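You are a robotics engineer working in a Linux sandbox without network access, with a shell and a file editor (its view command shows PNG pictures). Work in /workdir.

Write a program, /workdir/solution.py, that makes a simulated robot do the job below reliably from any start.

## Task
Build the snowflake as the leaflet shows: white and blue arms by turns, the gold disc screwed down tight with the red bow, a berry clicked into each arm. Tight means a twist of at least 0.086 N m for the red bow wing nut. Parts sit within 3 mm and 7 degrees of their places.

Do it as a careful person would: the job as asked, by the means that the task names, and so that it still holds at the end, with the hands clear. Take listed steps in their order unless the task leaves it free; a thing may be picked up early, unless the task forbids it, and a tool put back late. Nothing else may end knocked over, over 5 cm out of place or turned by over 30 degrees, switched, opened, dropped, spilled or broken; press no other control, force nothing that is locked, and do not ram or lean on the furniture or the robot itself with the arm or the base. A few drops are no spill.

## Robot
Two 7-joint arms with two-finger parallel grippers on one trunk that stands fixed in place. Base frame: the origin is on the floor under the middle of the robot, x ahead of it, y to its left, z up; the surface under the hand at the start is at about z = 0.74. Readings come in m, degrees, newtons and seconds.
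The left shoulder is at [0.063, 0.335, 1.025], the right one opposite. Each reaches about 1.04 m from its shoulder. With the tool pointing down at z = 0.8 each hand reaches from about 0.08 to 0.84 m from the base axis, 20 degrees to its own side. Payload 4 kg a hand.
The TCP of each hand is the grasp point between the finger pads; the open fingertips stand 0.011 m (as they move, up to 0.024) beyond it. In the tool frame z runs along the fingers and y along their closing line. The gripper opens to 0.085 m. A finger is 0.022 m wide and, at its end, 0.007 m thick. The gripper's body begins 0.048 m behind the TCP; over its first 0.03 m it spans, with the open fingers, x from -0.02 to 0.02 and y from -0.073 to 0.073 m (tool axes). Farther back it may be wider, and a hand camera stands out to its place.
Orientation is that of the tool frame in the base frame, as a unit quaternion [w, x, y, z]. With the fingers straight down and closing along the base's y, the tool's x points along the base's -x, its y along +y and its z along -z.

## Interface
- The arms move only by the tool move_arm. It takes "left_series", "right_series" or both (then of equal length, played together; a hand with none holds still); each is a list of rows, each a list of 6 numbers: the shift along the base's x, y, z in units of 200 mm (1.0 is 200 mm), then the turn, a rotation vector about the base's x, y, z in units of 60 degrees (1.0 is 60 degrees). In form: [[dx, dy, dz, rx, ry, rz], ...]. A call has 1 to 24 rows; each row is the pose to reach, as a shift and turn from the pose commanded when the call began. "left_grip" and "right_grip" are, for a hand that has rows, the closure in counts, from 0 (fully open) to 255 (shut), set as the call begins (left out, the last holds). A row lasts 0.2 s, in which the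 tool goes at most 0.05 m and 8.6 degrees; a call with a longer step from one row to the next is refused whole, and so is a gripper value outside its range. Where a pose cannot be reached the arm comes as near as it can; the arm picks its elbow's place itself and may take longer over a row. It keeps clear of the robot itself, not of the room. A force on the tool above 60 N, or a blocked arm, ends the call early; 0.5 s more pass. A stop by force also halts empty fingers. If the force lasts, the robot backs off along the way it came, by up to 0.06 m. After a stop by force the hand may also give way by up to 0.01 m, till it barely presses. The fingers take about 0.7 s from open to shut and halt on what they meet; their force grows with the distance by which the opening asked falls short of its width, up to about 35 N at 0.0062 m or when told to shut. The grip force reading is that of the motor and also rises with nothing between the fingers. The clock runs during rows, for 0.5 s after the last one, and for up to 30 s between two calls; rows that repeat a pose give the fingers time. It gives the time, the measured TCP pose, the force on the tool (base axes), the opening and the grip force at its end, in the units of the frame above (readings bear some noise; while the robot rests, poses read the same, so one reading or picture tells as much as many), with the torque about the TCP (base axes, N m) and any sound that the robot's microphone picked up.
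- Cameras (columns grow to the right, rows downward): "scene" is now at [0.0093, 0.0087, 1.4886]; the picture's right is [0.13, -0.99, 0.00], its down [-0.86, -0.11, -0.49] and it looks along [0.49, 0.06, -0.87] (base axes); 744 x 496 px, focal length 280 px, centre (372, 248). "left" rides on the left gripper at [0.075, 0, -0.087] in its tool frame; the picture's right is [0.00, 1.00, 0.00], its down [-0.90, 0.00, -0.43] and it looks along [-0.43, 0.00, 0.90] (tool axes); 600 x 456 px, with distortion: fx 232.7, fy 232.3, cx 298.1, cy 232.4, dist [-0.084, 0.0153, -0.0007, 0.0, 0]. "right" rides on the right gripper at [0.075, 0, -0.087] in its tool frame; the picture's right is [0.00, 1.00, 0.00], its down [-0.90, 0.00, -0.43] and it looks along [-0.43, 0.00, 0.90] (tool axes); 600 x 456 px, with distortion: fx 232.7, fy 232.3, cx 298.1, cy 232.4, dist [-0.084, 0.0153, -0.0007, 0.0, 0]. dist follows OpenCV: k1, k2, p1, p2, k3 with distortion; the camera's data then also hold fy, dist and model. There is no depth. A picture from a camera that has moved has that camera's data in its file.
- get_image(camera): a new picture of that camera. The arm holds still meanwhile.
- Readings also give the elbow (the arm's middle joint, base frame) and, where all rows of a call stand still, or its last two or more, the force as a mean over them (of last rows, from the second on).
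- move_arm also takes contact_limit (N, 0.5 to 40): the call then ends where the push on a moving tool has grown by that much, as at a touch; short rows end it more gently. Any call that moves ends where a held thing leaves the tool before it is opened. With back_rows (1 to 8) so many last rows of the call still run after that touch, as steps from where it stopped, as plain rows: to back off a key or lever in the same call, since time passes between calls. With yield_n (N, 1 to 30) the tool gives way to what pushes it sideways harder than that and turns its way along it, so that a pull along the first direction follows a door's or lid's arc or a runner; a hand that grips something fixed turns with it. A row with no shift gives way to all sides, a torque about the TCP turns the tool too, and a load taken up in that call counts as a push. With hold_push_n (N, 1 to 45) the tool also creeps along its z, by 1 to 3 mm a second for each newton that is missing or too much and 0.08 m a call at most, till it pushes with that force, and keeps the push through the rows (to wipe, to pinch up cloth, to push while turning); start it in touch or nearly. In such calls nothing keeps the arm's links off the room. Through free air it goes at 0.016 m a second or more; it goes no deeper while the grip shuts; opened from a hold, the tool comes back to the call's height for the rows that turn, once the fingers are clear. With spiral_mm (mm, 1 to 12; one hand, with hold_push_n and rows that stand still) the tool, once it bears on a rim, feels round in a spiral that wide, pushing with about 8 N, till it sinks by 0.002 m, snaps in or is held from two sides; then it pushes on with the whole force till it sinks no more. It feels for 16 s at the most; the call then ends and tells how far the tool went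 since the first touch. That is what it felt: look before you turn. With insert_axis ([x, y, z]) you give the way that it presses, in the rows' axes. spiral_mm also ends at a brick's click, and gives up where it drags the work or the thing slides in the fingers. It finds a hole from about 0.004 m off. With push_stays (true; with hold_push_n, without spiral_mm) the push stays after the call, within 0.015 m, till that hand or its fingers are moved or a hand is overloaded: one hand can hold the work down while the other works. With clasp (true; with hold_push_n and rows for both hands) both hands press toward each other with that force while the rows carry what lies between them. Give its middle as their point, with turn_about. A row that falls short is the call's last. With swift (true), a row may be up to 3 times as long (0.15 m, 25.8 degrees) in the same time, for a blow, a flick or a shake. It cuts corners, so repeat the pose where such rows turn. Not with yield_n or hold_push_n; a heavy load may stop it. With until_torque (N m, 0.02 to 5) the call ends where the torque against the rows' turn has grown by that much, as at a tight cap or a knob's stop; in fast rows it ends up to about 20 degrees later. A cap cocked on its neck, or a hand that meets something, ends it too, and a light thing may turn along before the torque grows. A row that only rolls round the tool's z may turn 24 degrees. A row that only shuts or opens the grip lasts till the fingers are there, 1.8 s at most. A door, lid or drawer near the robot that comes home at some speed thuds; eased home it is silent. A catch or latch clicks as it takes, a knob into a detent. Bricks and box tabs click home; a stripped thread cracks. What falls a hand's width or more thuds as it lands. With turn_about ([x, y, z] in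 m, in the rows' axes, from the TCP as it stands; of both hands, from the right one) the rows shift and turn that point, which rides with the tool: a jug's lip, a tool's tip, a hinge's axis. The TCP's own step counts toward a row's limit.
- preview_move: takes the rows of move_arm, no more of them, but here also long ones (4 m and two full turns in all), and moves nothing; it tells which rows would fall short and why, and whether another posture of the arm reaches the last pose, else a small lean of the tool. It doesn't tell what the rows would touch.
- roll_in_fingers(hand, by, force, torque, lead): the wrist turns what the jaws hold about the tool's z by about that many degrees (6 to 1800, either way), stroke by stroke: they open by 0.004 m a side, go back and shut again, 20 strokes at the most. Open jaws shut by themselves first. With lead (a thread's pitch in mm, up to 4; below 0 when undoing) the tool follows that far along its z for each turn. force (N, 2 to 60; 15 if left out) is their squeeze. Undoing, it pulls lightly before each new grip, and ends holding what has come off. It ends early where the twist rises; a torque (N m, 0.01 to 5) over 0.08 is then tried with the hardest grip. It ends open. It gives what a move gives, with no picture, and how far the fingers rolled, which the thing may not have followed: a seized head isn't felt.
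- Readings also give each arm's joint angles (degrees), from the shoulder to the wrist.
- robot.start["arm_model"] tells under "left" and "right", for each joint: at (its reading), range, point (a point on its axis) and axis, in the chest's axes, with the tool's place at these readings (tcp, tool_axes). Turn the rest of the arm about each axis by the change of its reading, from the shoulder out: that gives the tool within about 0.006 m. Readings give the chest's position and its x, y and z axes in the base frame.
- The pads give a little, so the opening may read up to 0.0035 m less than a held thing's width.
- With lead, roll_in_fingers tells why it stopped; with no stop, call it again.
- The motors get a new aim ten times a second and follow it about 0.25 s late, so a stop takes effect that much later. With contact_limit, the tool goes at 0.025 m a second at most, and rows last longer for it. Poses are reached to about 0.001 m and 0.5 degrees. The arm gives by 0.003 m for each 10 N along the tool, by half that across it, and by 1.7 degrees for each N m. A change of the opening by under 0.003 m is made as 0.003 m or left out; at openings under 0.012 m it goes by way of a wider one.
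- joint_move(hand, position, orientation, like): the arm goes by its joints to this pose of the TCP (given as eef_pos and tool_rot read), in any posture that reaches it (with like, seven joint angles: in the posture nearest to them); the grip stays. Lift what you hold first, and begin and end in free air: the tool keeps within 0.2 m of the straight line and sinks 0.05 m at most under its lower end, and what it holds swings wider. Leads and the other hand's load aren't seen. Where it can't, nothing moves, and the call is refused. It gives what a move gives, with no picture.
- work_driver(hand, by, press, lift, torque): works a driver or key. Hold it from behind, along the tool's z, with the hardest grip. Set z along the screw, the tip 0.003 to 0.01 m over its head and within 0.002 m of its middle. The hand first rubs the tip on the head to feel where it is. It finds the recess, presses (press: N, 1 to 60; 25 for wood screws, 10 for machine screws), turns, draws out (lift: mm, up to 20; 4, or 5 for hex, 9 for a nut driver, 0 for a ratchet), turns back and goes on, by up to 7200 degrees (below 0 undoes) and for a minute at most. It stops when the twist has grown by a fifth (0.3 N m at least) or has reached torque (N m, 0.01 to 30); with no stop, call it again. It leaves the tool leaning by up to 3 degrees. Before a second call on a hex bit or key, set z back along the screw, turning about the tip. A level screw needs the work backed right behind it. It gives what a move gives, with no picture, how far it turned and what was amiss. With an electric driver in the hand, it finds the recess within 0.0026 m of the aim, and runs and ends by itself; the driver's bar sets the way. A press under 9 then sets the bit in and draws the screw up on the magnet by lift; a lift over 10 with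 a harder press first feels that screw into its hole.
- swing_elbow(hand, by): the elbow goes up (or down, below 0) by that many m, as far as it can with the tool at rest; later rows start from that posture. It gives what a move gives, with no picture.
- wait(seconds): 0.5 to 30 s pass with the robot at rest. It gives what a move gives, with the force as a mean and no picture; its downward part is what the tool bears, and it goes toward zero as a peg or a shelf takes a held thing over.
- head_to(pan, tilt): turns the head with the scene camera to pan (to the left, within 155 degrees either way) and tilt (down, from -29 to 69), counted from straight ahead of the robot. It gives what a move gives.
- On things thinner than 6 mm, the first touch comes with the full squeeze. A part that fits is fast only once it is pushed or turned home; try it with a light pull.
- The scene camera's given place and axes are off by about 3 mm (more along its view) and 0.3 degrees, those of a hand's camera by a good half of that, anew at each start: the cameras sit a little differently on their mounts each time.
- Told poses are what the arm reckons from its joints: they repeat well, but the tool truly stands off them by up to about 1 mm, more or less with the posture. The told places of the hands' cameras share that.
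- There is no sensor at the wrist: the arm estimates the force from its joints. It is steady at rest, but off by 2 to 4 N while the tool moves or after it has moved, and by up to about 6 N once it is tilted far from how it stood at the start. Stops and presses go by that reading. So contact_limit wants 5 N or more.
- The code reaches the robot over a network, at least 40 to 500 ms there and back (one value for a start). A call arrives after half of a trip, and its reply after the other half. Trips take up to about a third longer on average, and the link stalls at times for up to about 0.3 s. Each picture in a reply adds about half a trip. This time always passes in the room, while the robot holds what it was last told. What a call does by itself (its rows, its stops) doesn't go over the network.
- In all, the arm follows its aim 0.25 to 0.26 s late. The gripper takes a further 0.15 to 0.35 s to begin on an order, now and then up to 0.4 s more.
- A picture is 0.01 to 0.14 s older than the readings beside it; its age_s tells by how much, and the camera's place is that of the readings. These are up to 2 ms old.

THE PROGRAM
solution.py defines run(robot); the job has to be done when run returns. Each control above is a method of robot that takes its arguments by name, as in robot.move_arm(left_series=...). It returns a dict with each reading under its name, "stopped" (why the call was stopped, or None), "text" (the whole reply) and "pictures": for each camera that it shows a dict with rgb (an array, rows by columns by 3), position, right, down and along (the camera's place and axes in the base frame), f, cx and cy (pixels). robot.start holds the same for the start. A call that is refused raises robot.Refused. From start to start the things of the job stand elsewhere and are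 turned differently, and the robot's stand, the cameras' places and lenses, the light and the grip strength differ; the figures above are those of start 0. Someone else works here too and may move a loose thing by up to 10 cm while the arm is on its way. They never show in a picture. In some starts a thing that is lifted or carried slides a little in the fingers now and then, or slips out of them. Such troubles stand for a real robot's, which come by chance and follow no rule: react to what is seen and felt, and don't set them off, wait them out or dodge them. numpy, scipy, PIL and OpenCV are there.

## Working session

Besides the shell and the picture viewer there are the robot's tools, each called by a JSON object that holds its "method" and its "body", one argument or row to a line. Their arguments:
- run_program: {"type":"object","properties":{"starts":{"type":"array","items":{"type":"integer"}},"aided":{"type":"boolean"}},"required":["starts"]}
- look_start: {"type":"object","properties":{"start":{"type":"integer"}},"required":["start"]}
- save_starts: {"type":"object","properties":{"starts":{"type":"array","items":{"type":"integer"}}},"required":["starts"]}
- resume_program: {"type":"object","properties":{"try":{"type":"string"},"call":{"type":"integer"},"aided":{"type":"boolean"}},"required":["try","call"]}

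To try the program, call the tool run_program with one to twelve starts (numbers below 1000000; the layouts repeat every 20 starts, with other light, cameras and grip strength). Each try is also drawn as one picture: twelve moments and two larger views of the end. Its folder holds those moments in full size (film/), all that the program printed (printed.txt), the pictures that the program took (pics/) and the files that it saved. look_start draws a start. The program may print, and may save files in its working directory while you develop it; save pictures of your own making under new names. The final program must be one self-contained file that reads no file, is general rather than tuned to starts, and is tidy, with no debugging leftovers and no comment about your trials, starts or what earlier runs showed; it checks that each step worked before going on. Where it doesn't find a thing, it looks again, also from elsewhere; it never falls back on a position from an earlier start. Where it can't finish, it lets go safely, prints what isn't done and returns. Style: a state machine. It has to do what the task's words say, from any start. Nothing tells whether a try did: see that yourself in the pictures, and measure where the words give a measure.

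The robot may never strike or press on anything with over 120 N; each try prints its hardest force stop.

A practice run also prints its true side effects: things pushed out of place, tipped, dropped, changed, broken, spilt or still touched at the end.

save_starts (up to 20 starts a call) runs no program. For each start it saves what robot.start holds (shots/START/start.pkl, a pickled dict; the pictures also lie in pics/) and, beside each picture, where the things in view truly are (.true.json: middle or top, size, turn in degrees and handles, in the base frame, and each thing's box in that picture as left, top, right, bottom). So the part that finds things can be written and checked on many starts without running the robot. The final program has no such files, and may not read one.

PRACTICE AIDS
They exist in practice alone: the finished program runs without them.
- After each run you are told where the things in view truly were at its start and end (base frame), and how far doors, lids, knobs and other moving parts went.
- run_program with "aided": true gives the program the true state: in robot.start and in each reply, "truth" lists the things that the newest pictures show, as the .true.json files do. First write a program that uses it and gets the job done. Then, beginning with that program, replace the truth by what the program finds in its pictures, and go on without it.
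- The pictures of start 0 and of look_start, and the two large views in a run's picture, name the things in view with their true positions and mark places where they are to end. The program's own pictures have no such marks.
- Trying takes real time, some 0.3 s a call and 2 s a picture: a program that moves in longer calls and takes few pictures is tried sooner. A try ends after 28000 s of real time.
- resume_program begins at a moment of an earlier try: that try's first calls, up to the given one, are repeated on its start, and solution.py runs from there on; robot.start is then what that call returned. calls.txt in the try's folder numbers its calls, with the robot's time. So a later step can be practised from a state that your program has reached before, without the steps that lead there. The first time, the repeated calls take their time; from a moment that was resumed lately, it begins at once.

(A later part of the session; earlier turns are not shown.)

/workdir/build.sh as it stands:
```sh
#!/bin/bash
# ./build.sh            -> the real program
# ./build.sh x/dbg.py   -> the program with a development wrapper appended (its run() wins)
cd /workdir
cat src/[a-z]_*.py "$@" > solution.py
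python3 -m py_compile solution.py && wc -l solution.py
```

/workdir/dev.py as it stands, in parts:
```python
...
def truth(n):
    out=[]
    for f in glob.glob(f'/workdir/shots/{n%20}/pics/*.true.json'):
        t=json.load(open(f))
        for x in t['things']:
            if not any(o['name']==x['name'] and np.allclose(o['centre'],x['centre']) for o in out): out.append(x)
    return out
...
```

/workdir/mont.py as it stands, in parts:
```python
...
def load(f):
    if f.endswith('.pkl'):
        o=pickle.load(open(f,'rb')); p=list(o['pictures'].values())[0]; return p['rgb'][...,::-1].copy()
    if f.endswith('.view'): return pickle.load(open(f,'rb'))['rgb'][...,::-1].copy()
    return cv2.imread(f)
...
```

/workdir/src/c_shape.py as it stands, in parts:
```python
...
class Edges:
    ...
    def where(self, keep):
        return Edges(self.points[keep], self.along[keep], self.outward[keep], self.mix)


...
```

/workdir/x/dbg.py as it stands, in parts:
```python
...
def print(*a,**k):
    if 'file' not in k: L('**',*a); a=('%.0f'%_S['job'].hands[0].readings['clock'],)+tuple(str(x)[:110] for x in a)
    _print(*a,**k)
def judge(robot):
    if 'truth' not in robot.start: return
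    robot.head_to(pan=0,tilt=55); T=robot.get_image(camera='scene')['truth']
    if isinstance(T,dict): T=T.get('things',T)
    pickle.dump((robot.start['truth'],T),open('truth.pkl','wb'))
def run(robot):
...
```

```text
    b=_S['job'].bench; _print('cpu %.0f'%time.process_time()); pickle.dump((b.board,b.leaflet),open('bench.pkl','wb'))
                                                                            ^^^^^^^
AttributeError: 'NoneType' object has no attribute 'board'

start 130: the program crashed; ended at 17 s after 8 calls; force stops 0; side effects: none; picture: runs/034_start130/film.png
truly, at the start (base frame, m): white snowflake arm middle [0.321, 0.278, 0.758], turned 4.0 degrees; blue snowflake arm middle [0.453, 0.184, 0.758], turned -81.0 degrees; white snowflake arm middle [0.409, 0.115, 0.758], turned -90.0 degrees; blue snowflake arm middle [0.372, -0.17, 0.758], turned 176.0 degrees; white snowflake arm middle [0.342, -0.288, 0.758], turned 83.0 degrees; blue snowflake arm middle [0.484, -0.33, 0.758], turned 98.0 degrees; gold cover disc middle [0.53, -0.24, 0.756], turned -90.0 degrees; red berry peg middle [0.562, 0.334, 0.746], turned -176.0 degrees; red berry peg middle [0.605, 0.248, 0.747], turned 69.0 degrees; red berry peg middle [0.565, 0.246, 0.757], turned -60.0 degrees; red berry peg middle [0.579, 0.184, 0.757], turned -93.0 degrees; red berry peg middle [0.513, -0.11, 0.757], turned 46.0 degrees; red berry peg middle [0.528, 0.125, 0.765], turned -90.0 degrees; red bow wing nut middle [0.54, -0.424, 0.752], turned -74.0 degrees; snowflake hub middle [0.428, -0.05, 0.769], turned -90.0 degrees; snowflake work board middle [0.438, -0.05, 0.751], turned -90.0 degrees
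truly, at the end (base frame, m): white snowflake arm middle [0.321, 0.278, 0.758], turned 4.0 degrees; blue snowflake arm middle [0.453, 0.184, 0.758], turned -81.0 degrees; white snowflake arm middle [0.409, 0.115, 0.758], turned -90.0 degrees; blue snowflake arm middle [0.372, -0.17, 0.758], turned 176.0 degrees; white snowflake arm middle [0.342, -0.288, 0.758], turned 83.0 degrees; blue snowflake arm middle [0.484, -0.33, 0.758], turned 98.0 degrees; gold cover disc middle [0.53, -0.24, 0.756], turned -90.0 degrees; red berry peg middle [0.562, 0.334, 0.746], turned -176.0 degrees; red berry peg middle [0.605, 0.248, 0.747], turned 69.0 degrees; red berry peg middle [0.565, 0.246, 0.757], turned -60.0 degrees; red berry peg middle [0.579, 0.184, 0.757], turned -93.0 degrees; red berry peg middle [0.513, -0.11, 0.757], turned 46.0 degrees; red berry peg middle [0.528, 0.125, 0.765], turned -90.0 degrees; red bow wing nut middle [0.54, -0.424, 0.752], turned -74.0 degrees
Traceback (most recent call last):
  File "solution.py", line 2245, in run
    try: Job(Counting(robot)).run(); judge(robot)
         ~~~~~~~~~~~~~~~~~~~~~~~~^^
  File "solution.py", line 1927, in run
    state = getattr(self, state.name.lower())()
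  File "solution.py", line 2192, in g
    r=f(*a,**k)
  File "solution.py", line 1945, in locate
    view = View(self.robot.get_image(camera="scene")["pictures"]["scene"])
                ~~~~~~~~~~~~~~~~~~~~^^^^^^^^^^^^^^^^
  File "solution.py", line 2232, in f
    if n=='get_image' and 'truth' in r: _S.setdefault('truths',[]).append((_S['n'],r['clock'],r['truth']))
                                                                                   ~^^^^^^^^^
KeyError: 'clock'

cpu 1
Traceback (most recent call last):
  File "solution.py", line 2247, in run
    b=_S['job'].bench; _print('cpu %.0f'%time.process_time()); pickle.dump((b.board,b.leaflet),open('bench.pkl','wb'))
                                                                            ^^^^^^^
AttributeError: 'NoneType' object has no attribute 'board'

start 134: the program crashed; ended at 16 s after 8 calls; force stops 0; side effects: none; picture: runs/034_start134/film.png
truly, at the start (base frame, m): white snowflake arm middle [0.384, 0.248, 0.758], turned -91.0 degrees; blue snowflake arm middle [0.359, 0.185, 0.758], turned -90.0 degrees; white snowflake arm middle [0.359, 0.115, 0.758], turned -90.0 degrees; blue snowflake arm middle [0.36, -0.215, 0.758], turned -90.0 degrees; white snowflake arm middle [0.36, -0.285, 0.758], turned -90.0 degrees; blue snowflake arm middle [0.36, -0.422, 0.756], turned 163.0 degrees; gold cover disc middle [0.48, -0.24, 0.756], turned -90.0 degrees; red berry peg middle [0.393, 0.325, 0.746], turned 144.0 degrees; red berry peg middle [0.478, 0.245, 0.765], turned -90.0 degrees; red berry peg middle [0.521, 0.213, 0.757], turned 165.0 degrees; red berry peg middle [0.478, 0.156, 0.765], turned -19.0 degrees; red berry peg middle [0.493, -0.101, 0.757],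 turned 108.0 degrees; red berry peg middle [0.478, 0.125, 0.765], turned -90.0 degrees; red bow wing nut middle [0.487, -0.384, 0.756], turned -49.0 degrees; snowflake hub middle [0.378, -0.05, 0.769], turned -90.0 degrees; snowflake work board middle [0.388, -0.05, 0.751], turned -90.0 degrees
truly, at the end (base frame, m): white snowflake arm middle [0.384, 0.248, 0.758], turned -91.0 degrees; blue snowflake arm middle [0.359, 0.185, 0.758], turned -90.0 degrees; white snowflake arm middle [0.359, 0.115, 0.758], turned -90.0 degrees; blue snowflake arm middle [0.36, -0.215, 0.758], turned -90.0 degrees; white snowflake arm middle [0.36, -0.285, 0.758], turned -90.0 degrees; blue snowflake arm middle [0.36, -0.422, 0.756], turned 163.0 degrees; gold cover disc middle [0.48, -0.24, 0.756], turned -90.0 degrees; red berry peg middle [0.393, 0.325, 0.746], turned 144.0 degrees; red berry peg middle [0.478, 0.245, 0.765], turned -90.0 degrees; red berry peg middle [0.521, 0.213, 0.757], turned 165.0 degrees; red berry peg middle [0.478, 0.156, 0.765], turned -19.0 degrees; red berry peg middle [0.493, -0.101, 0.757], turned 108.0 degrees; red berry peg middle [0.478, 0.125, 0.765], turned -90.0 degrees; red bow wing nut middle [0.487, -0.384, 0.756], turned -49.0 degrees
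Traceback (most recent call last):
  File "solution.py", line 2245, in run
    try: Job(Counting(robot)).run(); judge(robot)
         ~~~~~~~~~~~~~~~~~~~~~~~~^^
  File "solution.py", line 1927, in run
    state = getattr(self, state.name.lower())()
  File "solution.py", line 2192, in g
    r=f(*a,**k)
  File "solution.py", line 1945, in locate
    view = View(self.robot.get_image(camera="scene")["pictures"]["scene"])
                ~~~~~~~~~~~~~~~~~~~~^^^^^^^^^^^^^^^^
  File "solution.py", line 2232, in f
    if n=='get_image' and 'truth' in r: _S.setdefault('truths',[]).append((_S['n'],r['clock'],r['truth']))
                                                                                   ~^^^^^^^^^
KeyError: 'clock'

cpu 1
Traceback (most recent call last):
  File "solution.py", line 2247, in run
    b=_S['job'].bench; _print('cpu %.0f'%time.process_time()); pickle.dump((b.board,b.leaflet),open('bench.pkl','wb'))
                                                                            ^^^^^^^
AttributeError: 'NoneType' object has no attribute 'board'

start 135: the program crashed; ended at 16 s after 8 calls; force stops 0; side effects: none; picture: runs/034_start135/film.png
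truly, at the start (base frame, m): white snowflake arm middle [0.427, 0.261, 0.758], turned 25.0 degrees; blue snowflake arm middle [0.459, 0.135, 0.758], turned -90.0 degrees; white snowflake arm middle [0.459, 0.065, 0.758], turned -90.0 degrees; blue snowflake arm middle [0.442, -0.236, 0.758], turned 52.0 degrees; white snowflake arm middle [0.46, -0.335, 0.758], turned -90.0 degrees; blue snowflake arm middle [0.46, -0.405, 0.758], turned -90.0 degrees; gold cover disc middle [0.567, -0.29, 0.756], turned -150.0 degrees; red berry peg middle [0.509, 0.256, 0.757], turned 174.0 degrees; red berry peg middle [0.611, 0.173, 0.757], turned -19.0 degrees; red berry peg middle [0.651, 0.214, 0.746], turned 122.0 degrees; red berry peg middle [0.578, 0.135, 0.765], turned -90.0 degrees; red berry peg middle [0.578, 0.105, 0.765], turned -90.0 degrees; red berry peg middle [0.539, 0.112, 0.757], turned 41.0 degrees; red bow wing nut middle [0.545, -0.413, 0.756], turned -101.0 degrees; snowflake hub middle [0.478, -0.1, 0.769], turned -90.0 degrees; snowflake work board middle [0.488, -0.1, 0.751], turned -90.0 degrees
truly, at the end (base frame, m): white snowflake arm middle [0.427, 0.261, 0.758], turned 25.0 degrees; blue snowflake arm middle [0.459, 0.135, 0.758], turned -90.0 degrees; white snowflake arm middle [0.459, 0.065, 0.758], turned -90.0 degrees; blue snowflake arm middle [0.442, -0.236, 0.758], turned 52.0 degrees; white snowflake arm middle [0.46, -0.335, 0.758], turned -90.0 degrees; blue snowflake arm middle [0.46, -0.405, 0.758], turned -90.0 degrees; gold cover disc middle [0.567, -0.29, 0.756], turned -150.0 degrees; red berry peg middle [0.509, 0.256, 0.757], turned 174.0 degrees; red berry peg middle [0.611, 0.173, 0.757], turned -19.0 degrees; red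 berry peg middle [0.651, 0.214, 0.746], turned 122.0 degrees; red berry peg middle [0.578, 0.135, 0.765], turned -90.0 degrees; red berry peg middle [0.578, 0.105, 0.765], turned -90.0 degrees; red berry peg middle [0.539, 0.112, 0.757], turned 41.0 degrees; red bow wing nut middle [0.545, -0.413, 0.756], turned -101.0 degrees; snowflake hub middle [0.478, -0.1, 0.769], turned -90.0 degrees
Traceback (most recent call last):
  File "solution.py", line 2245, in run
    try: Job(Counting(robot)).run(); judge(robot)
         ~~~~~~~~~~~~~~~~~~~~~~~~^^
  File "solution.py", line 1927, in run
    state = getattr(self, state.name.lower())()
  File "solution.py", line 2192, in g
    r=f(*a,**k)
  File "solution.py", line 1945, in locate
    view = View(self.robot.get_image(camera="scene")["pictures"]["scene"])
                ~~~~~~~~~~~~~~~~~~~~^^^^^^^^^^^^^^^^
  File "solution.py", line 2232, in f
    if n=='get_image' and 'truth' in r: _S.setdefault('truths',[]).append((_S['n'],r['clock'],r['truth']))
                                                                                   ~^^^^^^^^^
KeyError: 'clock'

cpu 1
Traceback (most recent call last):
  File "solution.py", line 2247, in run
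    b=_S['job'].bench; _print('cpu %.0f'%time.process_time()); pickle.dump((b.board,b.leaflet),open('bench.pkl','wb'))
                                                                            ^^^^^^^
AttributeError: 'NoneType' object has no attribute 'board'

start 137: the program crashed; ended at 18 s after 9 calls; force stops 0; side effects: none; picture: runs/034_start137/film.png
truly, at the start (base frame, m): white snowflake arm middle [0.418, 0.383, 0.755], turned -34.0 degrees; blue snowflake arm middle [0.409, 0.235, 0.758], turned -90.0 degrees; white snowflake arm middle [0.409, 0.165, 0.758], turned -90.0 degrees; blue snowflake arm middle [0.428, -0.134, 0.758], turned -121.0 degrees; white snowflake arm middle [0.41, -0.235, 0.758], turned -90.0 degrees; blue snowflake arm middle [0.44, -0.347, 0.758], turned 83.0 degrees; gold cover disc middle [0.53, -0.19, 0.756], turned -90.0 degrees; red berry peg middle [0.519, 0.395, 0.746], turned 135.0 degrees; red berry peg middle [0.528, 0.295, 0.765], turned -90.0 degrees; red berry peg middle [0.596, 0.281, 0.746], turned 71.0 degrees; red berry peg middle [0.528, 0.235, 0.765], turned -90.0 degrees; red berry peg middle [0.612, 0.227, 0.746], turned -62.0 degrees; red berry peg middle [0.48, 0.222, 0.757], turned -112.0 degrees; red bow wing nut middle [0.567, -0.282, 0.756], turned 177.0 degrees; snowflake hub middle [0.428, 0.0, 0.769], turned -90.0 degrees; snowflake work board middle [0.438, 0.0, 0.751], turned -90.0 degrees
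truly, at the end (base frame, m): white snowflake arm middle [0.418, 0.383, 0.755], turned -34.0 degrees; blue snowflake arm middle [0.409, 0.235, 0.758], turned -90.0 degrees; white snowflake arm middle [0.409, 0.165, 0.758], turned -90.0 degrees; blue snowflake arm middle [0.428, -0.134, 0.758], turned -121.0 degrees; white snowflake arm middle [0.41, -0.235, 0.758], turned -90.0 degrees; blue snowflake arm middle [0.44, -0.347, 0.758], turned 83.0 degrees; gold cover disc middle [0.53, -0.19, 0.756], turned -90.0 degrees; red berry peg middle [0.519, 0.395, 0.746], turned 135.0 degrees; red berry peg middle [0.528, 0.295, 0.765], turned -90.0 degrees; red berry peg middle [0.596, 0.281, 0.746], turned 71.0 degrees; red berry peg middle [0.528, 0.235, 0.765], turned -90.0 degrees; red berry peg middle [0.612, 0.227, 0.746], turned -62.0 degrees; red berry peg middle [0.48, 0.222, 0.757], turned -112.0 degrees; red bow wing nut middle [0.567, -0.282, 0.756], turned 177.0 degrees
Traceback (most recent call last):
  File "solution.py", line 2245, in run
    try: Job(Counting(robot)).run(); judge(robot)
         ~~~~~~~~~~~~~~~~~~~~~~~~^^
  File "solution.py", line 1927, in run
    state = getattr(self, state.name.lower())()
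  File "solution.py", line 2192, in g
    r=f(*a,**k)
  File "solution.py", line 1945, in locate
    view = View(self.robot.get_image(camera="scene")["pictures"]["scene"])
                ~~~~~~~~~~~~~~~~~~~~^^^^^^^^^^^^^^^^
  File "solution.py", line 2232, in f
    if n=='get_image' and 'truth' in r: _S.setdefault('truths',[]).append((_S['n'],r['clock'],r['truth']))
                                                                                   ~^^^^^^^^^
KeyError: 'clock'

cpu 1
Traceback (most recent call last):
  File "solution.py", line 2247, in run
    b=_S['job'].bench; _print('cpu %.0f'%time.process_time()); pickle.dump((b.board,b.leaflet),open('bench.pkl','wb'))
                                                                            ^^^^^^^
AttributeError: 'NoneType' object has no attribute 'board'

start 138: the program crashed; ended at 19 s after 9 calls; force stops 0; side effects: none; picture: runs/034_start138/film.png
truly, at the start (base frame, m): white snowflake arm middle [0.488, 0.32, 0.756], turned -55.0 degrees; blue snowflake arm middle [0.459, 0.185, 0.758], turned -90.0 degrees; white snowflake arm middle [0.459, 0.115, 0.758], turned -90.0 degrees; blue snowflake arm middle [0.448, -0.205, 0.758], turned -67.0 degrees; white snowflake arm middle [0.46, -0.285, 0.758], turned -90.0 degrees; blue snowflake arm middle [0.399, -0.386, 0.758], turned 159.0 degrees; gold cover disc middle [0.58, -0.24, 0.756], turned -90.0 degrees; red berry peg middle [0.611, 0.343, 0.746], turned -140.0 degrees; red berry peg middle [0.578, 0.245, 0.765], turned -90.0 degrees; red berry peg middle [0.666, 0.206, 0.746], turned -83.0 degrees; red berry peg middle [0.535, 0.176, 0.757], turned 115.0 degrees; red berry peg middle [0.578, 0.155, 0.765],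 turned -90.0 degrees; red berry peg middle [0.631, 0.173, 0.757], turned -87.0 degrees; red bow wing nut middle [0.594, -0.424, 0.752], turned 121.0 degrees; snowflake hub middle [0.478, -0.05, 0.769], turned -90.0 degrees; snowflake work board middle [0.488, -0.05, 0.751], turned -90.0 degrees
truly, at the end (base frame, m): white snowflake arm middle [0.488, 0.32, 0.756], turned -55.0 degrees; blue snowflake arm middle [0.459, 0.185, 0.758], turned -90.0 degrees; white snowflake arm middle [0.459, 0.115, 0.758], turned -90.0 degrees; blue snowflake arm middle [0.448, -0.205, 0.758], turned -67.0 degrees; white snowflake arm middle [0.46, -0.285, 0.758], turned -90.0 degrees; blue snowflake arm middle [0.399, -0.386, 0.758], turned 159.0 degrees; gold cover disc middle [0.58, -0.24, 0.756], turned -90.0 degrees; red berry peg middle [0.611, 0.343, 0.746], turned -140.0 degrees; red berry peg middle [0.578, 0.245, 0.765], turned -90.0 degrees; red berry peg middle [0.666, 0.206, 0.746], turned -83.0 degrees; red berry peg middle [0.535, 0.176, 0.757], turned 115.0 degrees; red berry peg middle [0.578, 0.155, 0.765], turned -90.0 degrees; red berry peg middle [0.631, 0.173, 0.757], turned -87.0 degrees; red bow wing nut middle [0.594, -0.424, 0.752], turned 121.0 degrees
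Traceback (most recent call last):
  File "solution.py", line 2245, in run
    try: Job(Counting(robot)).run(); judge(robot)
         ~~~~~~~~~~~~~~~~~~~~~~~~^^
  File "solution.py", line 1927, in run
    state = getattr(self, state.name.lower())()
  File "solution.py", line 2192, in g
    r=f(*a,**k)
  File "solution.py", line 1945, in locate
    view = View(self.robot.get_image(camera="scene")["pictures"]["scene"])
                ~~~~~~~~~~~~~~~~~~~~^^^^^^^^^^^^^^^^
  File "solution.py", line 2232, in f
    if n=='get_image' and 'truth' in r: _S.setdefault('truths',[]).append((_S['n'],r['clock'],r['truth']))
                                                                                   ~^^^^^^^^^
KeyError: 'clock'

cpu 1
Traceback (most recent call last):
  File "solution.py", line 2247, in run
    b=_S['job'].bench; _print('cpu %.0f'%time.process_time()); pickle.dump((b.board,b.leaflet),open('bench.pkl','wb'))
                                                                            ^^^^^^^
AttributeError: 'NoneType' object has no attribute 'board'
```

```bash
cd /workdir; python3 - <<'EOF'
s=open('/workdir/x/dbg.py').read()
s=s.replace("(_S['n'],r['clock'],r['truth'])","(_S['n'],len(_S['views']),r['truth'])")
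s=s.replace("""    robot.head_to(pan=0,tilt=55); T=robot.get_image(camera='scene')['truth']
    if isinstance(T,dict): T=T.get('things',T)
""","""    robot.head_to(pan=0,tilt=55); T=robot.get_image(camera='scene').get('truth')
""")
open('/workdir/x/dbg.py','w').write(s)
EOF
./build.sh x/dbg.py; rm -rf runs/034_*
```

```text
2247 solution.py
```

{"method": "run_program", "body": {
  "starts": [100],
  "aided": true
}}

```text
start 100: the program ran to its end; ended at 1475 s after 897 calls; force stops 0; side effects: none; picture: runs/035_start100/film.png
truly, at the start (base frame, m): white snowflake arm middle [0.359, 0.386, 0.749], turned 97.0 degrees; blue snowflake arm middle [0.36, 0.235, 0.758], turned -90.0 degrees; white snowflake arm middle [0.36, 0.165, 0.758], turned -90.0 degrees; blue snowflake arm middle [0.346, -0.116, 0.758], turned -147.0 degrees; white snowflake arm middle [0.359, -0.235, 0.758], turned -90.0 degrees; blue snowflake arm middle [0.318, -0.333, 0.758], turned -173.0 degrees; gold cover disc middle [0.48, -0.19, 0.756], turned -90.0 degrees; red berry peg middle [0.464, 0.376, 0.746], turned 86.0 degrees; red berry peg middle [0.502, 0.276, 0.757], turned 70.0 degrees; red berry peg middle [0.58, 0.321, 0.746], turned -148.0 degrees; red berry peg middle [0.476, -0.054, 0.757], turned -78.0 degrees; red berry peg middle [0.416, -0.079, 0.757], turned 156.0 degrees; red berry peg middle [0.478, 0.175, 0.765], turned -90.0 degrees; red bow wing nut middle [0.501, -0.264, 0.756], turned 73.0 degrees; snowflake leaflet middle [0.686, 0.003, 0.873], turned -101.0 degrees; snowflake hub middle [0.378, 0.0, 0.769], turned -90.0 degrees
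truly, at the end (base frame, m): white snowflake arm middle [0.34, -0.062, 0.758], turned 147.0 degrees; blue snowflake arm middle [0.415, 0.061, 0.758], turned -30.0 degrees; white snowflake arm middle [0.452, -0.002, 0.758], turned -91.0 degrees; blue snowflake arm middle [0.307, 0.001, 0.758], turned 89.0 degrees; white snowflake arm middle [0.344, 0.062, 0.758], turned 29.0 degrees; blue snowflake arm middle [0.413, -0.065, 0.758], turned -153.0 degrees; gold cover disc middle [0.38, -0.001, 0.774], turned -89.0 degrees; red berry peg middle [0.335, -0.069, 0.769], turned -52.0 degrees; red berry peg middle [0.417, -0.073, 0.769], turned -166.0 degrees; red berry peg middle [0.299, 0.001, 0.769], turned 95.0 degrees; red berry peg middle [0.42, 0.068, 0.769], turned -165.0 degrees; red berry peg middle [0.34, 0.07, 0.769], turned -4.0 degrees; red berry peg middle [0.46, -0.002, 0.769], turned -89.0 degrees; red bow wing nut middle [0.379, 0.0, 0.788], turned 138.0 degrees
1472 The snowflake is built.
cpu 109
```

```bash
cd /workdir; cat > x/jud.py <<'EOF'
import glob,pickle,sys,numpy as np
np.set_printoptions(precision=1,suppress=True,linewidth=200)
def things(T):
    if isinstance(T,dict):
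        if 'things' in T: return T['things']
        return [x for v in T.values() for x in things(v)]
    return list(T)
def rot(a): a=np.radians(a); return np.array([[np.cos(a),-np.sin(a)],[np.sin(a),np.cos(a)]])
def errs(T,hub,yaw,name,r):
    out=np.full((6,3),np.nan)
    for x in T:
        if name in x['name']:
            p=rot(-yaw)@(np.array(x['centre'][:2])-hub)*1e3
            if abs(np.hypot(*p)-r)>6: continue
            k=int(round(np.degrees(np.arctan2(p[1],p[0]))/60))%6
            out[k]=[*(rot(-60*k)@p-[r,0]),(x['yaw']+90-yaw-60*k+180)%360-180]
    return out
if __name__=='__main__':
  ALL=[]
  for pat in sys.argv[1:]:
    for d in sorted(glob.glob(f'/workdir/runs/{pat}*')):
        try: T0,T=map(things,pickle.load(open(d+'/truth.pkl','rb')))
        except Exception as e: print(d,e); continue
        TS=pickle.load(open(d+'/truths.pkl','rb'))
        hubs=[x for _,_,t in TS for x in things(t) if 'hub' in x['name']]+[x for x in T if 'hub' in x['name']]
        h0,h=hubs[0],hubs[-1]; hub=np.array(h['centre'][:2]); yaw=h['yaw']+90
        a=errs(T,hub,yaw,'arm',72.1); b=errs(T,hub,yaw,'berry',80.8)
        aa=errs(T,np.array(h0['centre'][:2]),0,'arm',72.1); ba=errs(T,np.array(h0['centre'][:2]),0,'berry',80.8)
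        m=lambda e:np.nanmax(np.hypot(e[:,0],e[:,1]))
        print(d.split('start')[1],'hub',(hub-h0['centre'][:2])*1e3,yaw,'y',a[:,1],'yaw',a[:,2],'max arm %.1f berry %.1f | abs arm %.1f berry %.1f'%(m(a),m(b),m(aa),m(ba)))
        ALL.append(a)
  A=np.vstack(ALL); print(np.nanmean(A,0),np.nanstd(A,0))
EOF
python3 x/jud.py 035; python3 - <<'EOF'
import sys; sys.path.insert(0,'/workdir/x')
from jud import *
TS=pickle.load(open('/workdir/runs/035_start100/truths.pkl','rb'))
last=None
for n,k,t in TS:
    T=things(t); h=[x for x in T if 'hub' in x['name']]
    if h: hub=h[0]
    elif 'hub' not in globals(): continue
    a=errs(T,np.array([.378,0]),0,'arm',72.1)
    if last is None: last=np.full((6,3),np.nan); lh=None
    new=np.where(np.isnan(a),last,a)
    if not np.allclose(new,last,equal_nan=True,atol=.01) or lh!=(hub['centre'],hub['yaw']): print(n,k,hub['centre'][:2],hub['yaw'],'y',new[:,1],'yaw',new[:,2])
    last=new; lh=(hub['centre'],hub['yaw'])
EOF
grep -n "FASTEN\|PLACE" runs/035_start100/log.txt | cut -c1-40 | tr '\n' ';'
```

```text
100 hub [1. 0.] -2.0 y [ 0.5  1.8  1.8  1.5 -0.2 -0.5] yaw [ 1.  2.  1.  1. -1. -1.] max arm 2.2 berry 2.0 | abs arm 2.8 berry 3.3
[0.2 0.8 0.5] [1.  0.9 1.1]
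13 0 [0.378, 0.0] -90.0 y [nan nan nan nan nan nan] yaw [nan nan nan nan nan nan]
63 14 [0.378, 0.0] -90.0 y [ 0. nan nan nan nan nan] yaw [ 0. nan nan nan nan nan]
65 15 [0.378, 0.0] -90.0 y [ 0. nan nan nan nan nan] yaw [ 0. nan nan nan nan nan]
98 23 [0.378, 0.0] -90.0 y [0.  nan 0.2 nan nan nan] yaw [ 0. nan  0. nan nan nan]
100 24 [0.378, 0.0] -90.0 y [ 0.   nan -0.7  nan  nan  nan] yaw [ 0. nan  0. nan nan nan]
102 25 [0.378, 0.0] -90.0 y [ 0.   nan -0.2  nan  nan  nan] yaw [ 0. nan  0. nan nan nan]
108 26 [0.378, 0.0] -90.0 y [ 0.   nan -0.8  nan  nan  nan] yaw [ 0. nan  0. nan nan nan]
152 37 [0.378, 0.0] -90.0 y [ 0.   nan -0.8  nan -0.2  nan] yaw [ 0. nan  0. nan -1. nan]
154 38 [0.378, 0.0] -90.0 y [ 0.   nan -0.8  nan -0.5  nan] yaw [ 0. nan  0. nan -1. nan]
158 39 [0.378, 0.0] -90.0 y [ 0.   nan -0.8  nan -0.5  nan] yaw [ 0. nan  0. nan  0. nan]
188 47 [0.378, 0.0] -90.0 y [ 0.   nan -0.8  0.  -0.5  nan] yaw [ 0. nan  0.  0.  0. nan]
190 48 [0.378, 0.0] -90.0 y [ 0.   nan -0.8  0.  -0.5  nan] yaw [ 0. nan  0.  0.  0. nan]
211 54 [0.378, 0.0] -90.0 y [ 0.  -0.2 -0.8  0.  -0.5  nan] yaw [ 0.  0.  0.  0.  0. nan]
213 55 [0.378, 0.0] -90.0 y [ 0.   0.7 -0.8  0.  -0.5  nan] yaw [ 0.  0.  0.  0.  0. nan]
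217 56 [0.378, 0.0] -90.0 y [ 0.  -0.2 -0.8  0.  -0.5  nan] yaw [ 0.  0.  0.  0.  0. nan]
256 68 [0.378, 0.0] -90.0 y [ 0.  -0.2 -0.8  0.  -0.5 -0.3] yaw [0. 0. 0. 0. 0. 0.]
258 69 [0.378, 0.0] -90.0 y [ 0.  -0.2 -0.8  0.  -0.5  0.2] yaw [0. 0. 0. 0. 0. 0.]
260 70 [0.378, 0.0] -90.0 y [ 0.  -0.2 -0.8  0.  -0.5  0.5] yaw [0. 0. 0. 0. 0. 0.]
289 79 [0.378, 0.0] -90.0 y [ 0.  -0.2 -0.8  0.  -0.5  0.5] yaw [ 0.  0.  0.  0. -1.  0.]
318 88 [0.377, 0.001] -92.0 y [-1.  -0.2 -0.8 -1.  -1.9 -1.2] yaw [0. 0. 0. 0. 0. 0.]
334 90 [0.378, 0.0] -91.0 y [-1.  -0.2  0.2 -1.  -1.  -1.2] yaw [ 0.  1.  0.  0. -1. -1.]
346 91 [0.378, 0.0] -92.0 y [-1.  -0.2 -0.7 -1.  -1.  -1.2] yaw [ 0.  0.  1.  0.  0. -1.]
360 92 [0.377, 0.0] -91.0 y [-1.  -0.2 -1.2 -1.  -1.5 -1.2] yaw [-1. -1. -1. -1.  0. -1.]
371 93 [0.378, 0.0] -92.0 y [-1.  -0.2 -1.2 -1.  -1.5 -1.6] yaw [-1.  0. -1.  0.  0. -1.]
385 94 [0.377, 0.0] -91.0 y [-1.  -0.2 -1.2 -1.  -1.5 -1.2] yaw [-1. -1. -1.  0. -1. -1.]
396 95 [0.378, 0.0] -92.0 y [-1.  -1.5 -1.2 -1.  -1.5 -2.1] yaw [-1.  0.  0.  0. -1. -1.]
409 96 [0.378, 0.0] -92.0 y [-1.  -1.5 -1.2 -1.  -1.5 -1.2] yaw [-1.  0.  0. -1. -1. -1.]
421 97 [0.377, 0.001] -91.0 y [-1.  -0.2 -1.2 -1.  -1.5 -2.1] yaw [-1. -1. -1. -1.  0. -1.]
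434 98 [0.379, 0.0] -90.0 y [-1.  -1.  -1.2 -1.  -0.7 -0.7] yaw [-2.  0. -1. -1. -1. -2.]
447 99 [0.377, 0.001] -91.0 y [-1.  -0.2 -1.2 -1.  -1.5 -0.7] yaw [-1. -1. -1. -1.  0.  0.]
458 100 [0.377, 0.0] -92.0 y [-1.  -0.2 -1.2 -1.  -1.5 -1.2] yaw [-1. -1. -1.  0.  0.  0.]
468 101 [0.377, 0.0] -92.0 y [-2.  -1.  -1.2 -2.  -1.5 -2.1] yaw [-1. -1. -1. -1.  0.  0.]
490 108 [0.377, 0.0] -92.0 y [-2.  -1.  -1.2 -2.  -1.5 -2.1] yaw [-1. -1. -2. -1.  0.  0.]
498 109 [0.378, 0.0] -92.0 y [-1.  -1.  -1.2 -2.  -1.5 -2.1] yaw [-1. -1. -1. -1.  0.  0.]
549 124 [0.378, 0.0] -91.0 y [-1.  -1.5 -1.2 -2.  -1.5 -2.1] yaw [-1. -1. -1. -1.  0. -1.]
593 134 [0.378, 0.0] -91.0 y [-2.  -1.5 -1.6 -2.  -1.5 -1.2] yaw [-1. -1. -2. -2. -1. -1.]
689 159 [0.379, 0.0] -91.0 y [-2.  -1.5 -1.6 -1.  -1.  -0.8] yaw [-1.  0. -2. -1. -1. -1.]
777 178 [0.378, 0.0] -91.0 y [-2.  -1.5 -1.6 -1.  -1.9 -0.8] yaw [-1. -1. -2. -1. -2. -1.]
792 180 [0.378, 0.0] -91.0 y [-2.  -1.5 -1.6 -1.  -1.9 -0.8] yaw [-1. -1. -2. -1. -3. -1.]
873 203 [0.379, 0.0] -92.0 y [-2.  -1.5 -1.6 -1.  -1.9 -2.2] yaw [-1.  0. -1. -1. -3. -3.]
50: 117.5 PLACE call 60 cpu 15;94: 184.7 PLACE call 95 cpu 19;128: 227.2 PLACE call 122 cpu 23;155: 273.0 PLACE call 149 cpu 25;198: 335.0 PLACE call 184 cpu 31;229: 373.1 PLACE call 208 cpu 32;261: 410.7 PLACE call 231 cpu 37;287: 447.8 PLACE call 253 cpu 40;320: 480.4 PLACE call 277 cpu 41;355: 517.7 PLACE call 303 cpu 43;372: 544.1 FASTEN call 318 cpu 43;456: 791.6 PLACE call 485 cpu 51;489: 832.8 PLACE call 512 cpu 57;517: 877.0 PLACE call 536 cpu 61;532: 895.1 FASTEN call 549 cpu 62;562: 944.5 PLACE call 579 cpu 65;577: 966.1 FASTEN call 593 cpu 67;608:1021.6 PLACE call 624 cpu 72;636:1065.3 PLACE call 649 cpu 79;664:1109.3 PLACE call 673 cpu 82;682:1133.6 FASTEN call 689 cpu 84;713:1185.7 PLACE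 call 719 cpu 88;742:1231.4 PLACE call 743 cpu 92;775:1276.5 FASTEN call 777 cpu 94;805:1324.4 PLACE call 808 cpu 97;833:1368.3 PLACE call 832 cpu 101;861:1415.3 PLACE call 858 cpu 104;879:1434.9 FASTEN call 873 cpu 106;
```

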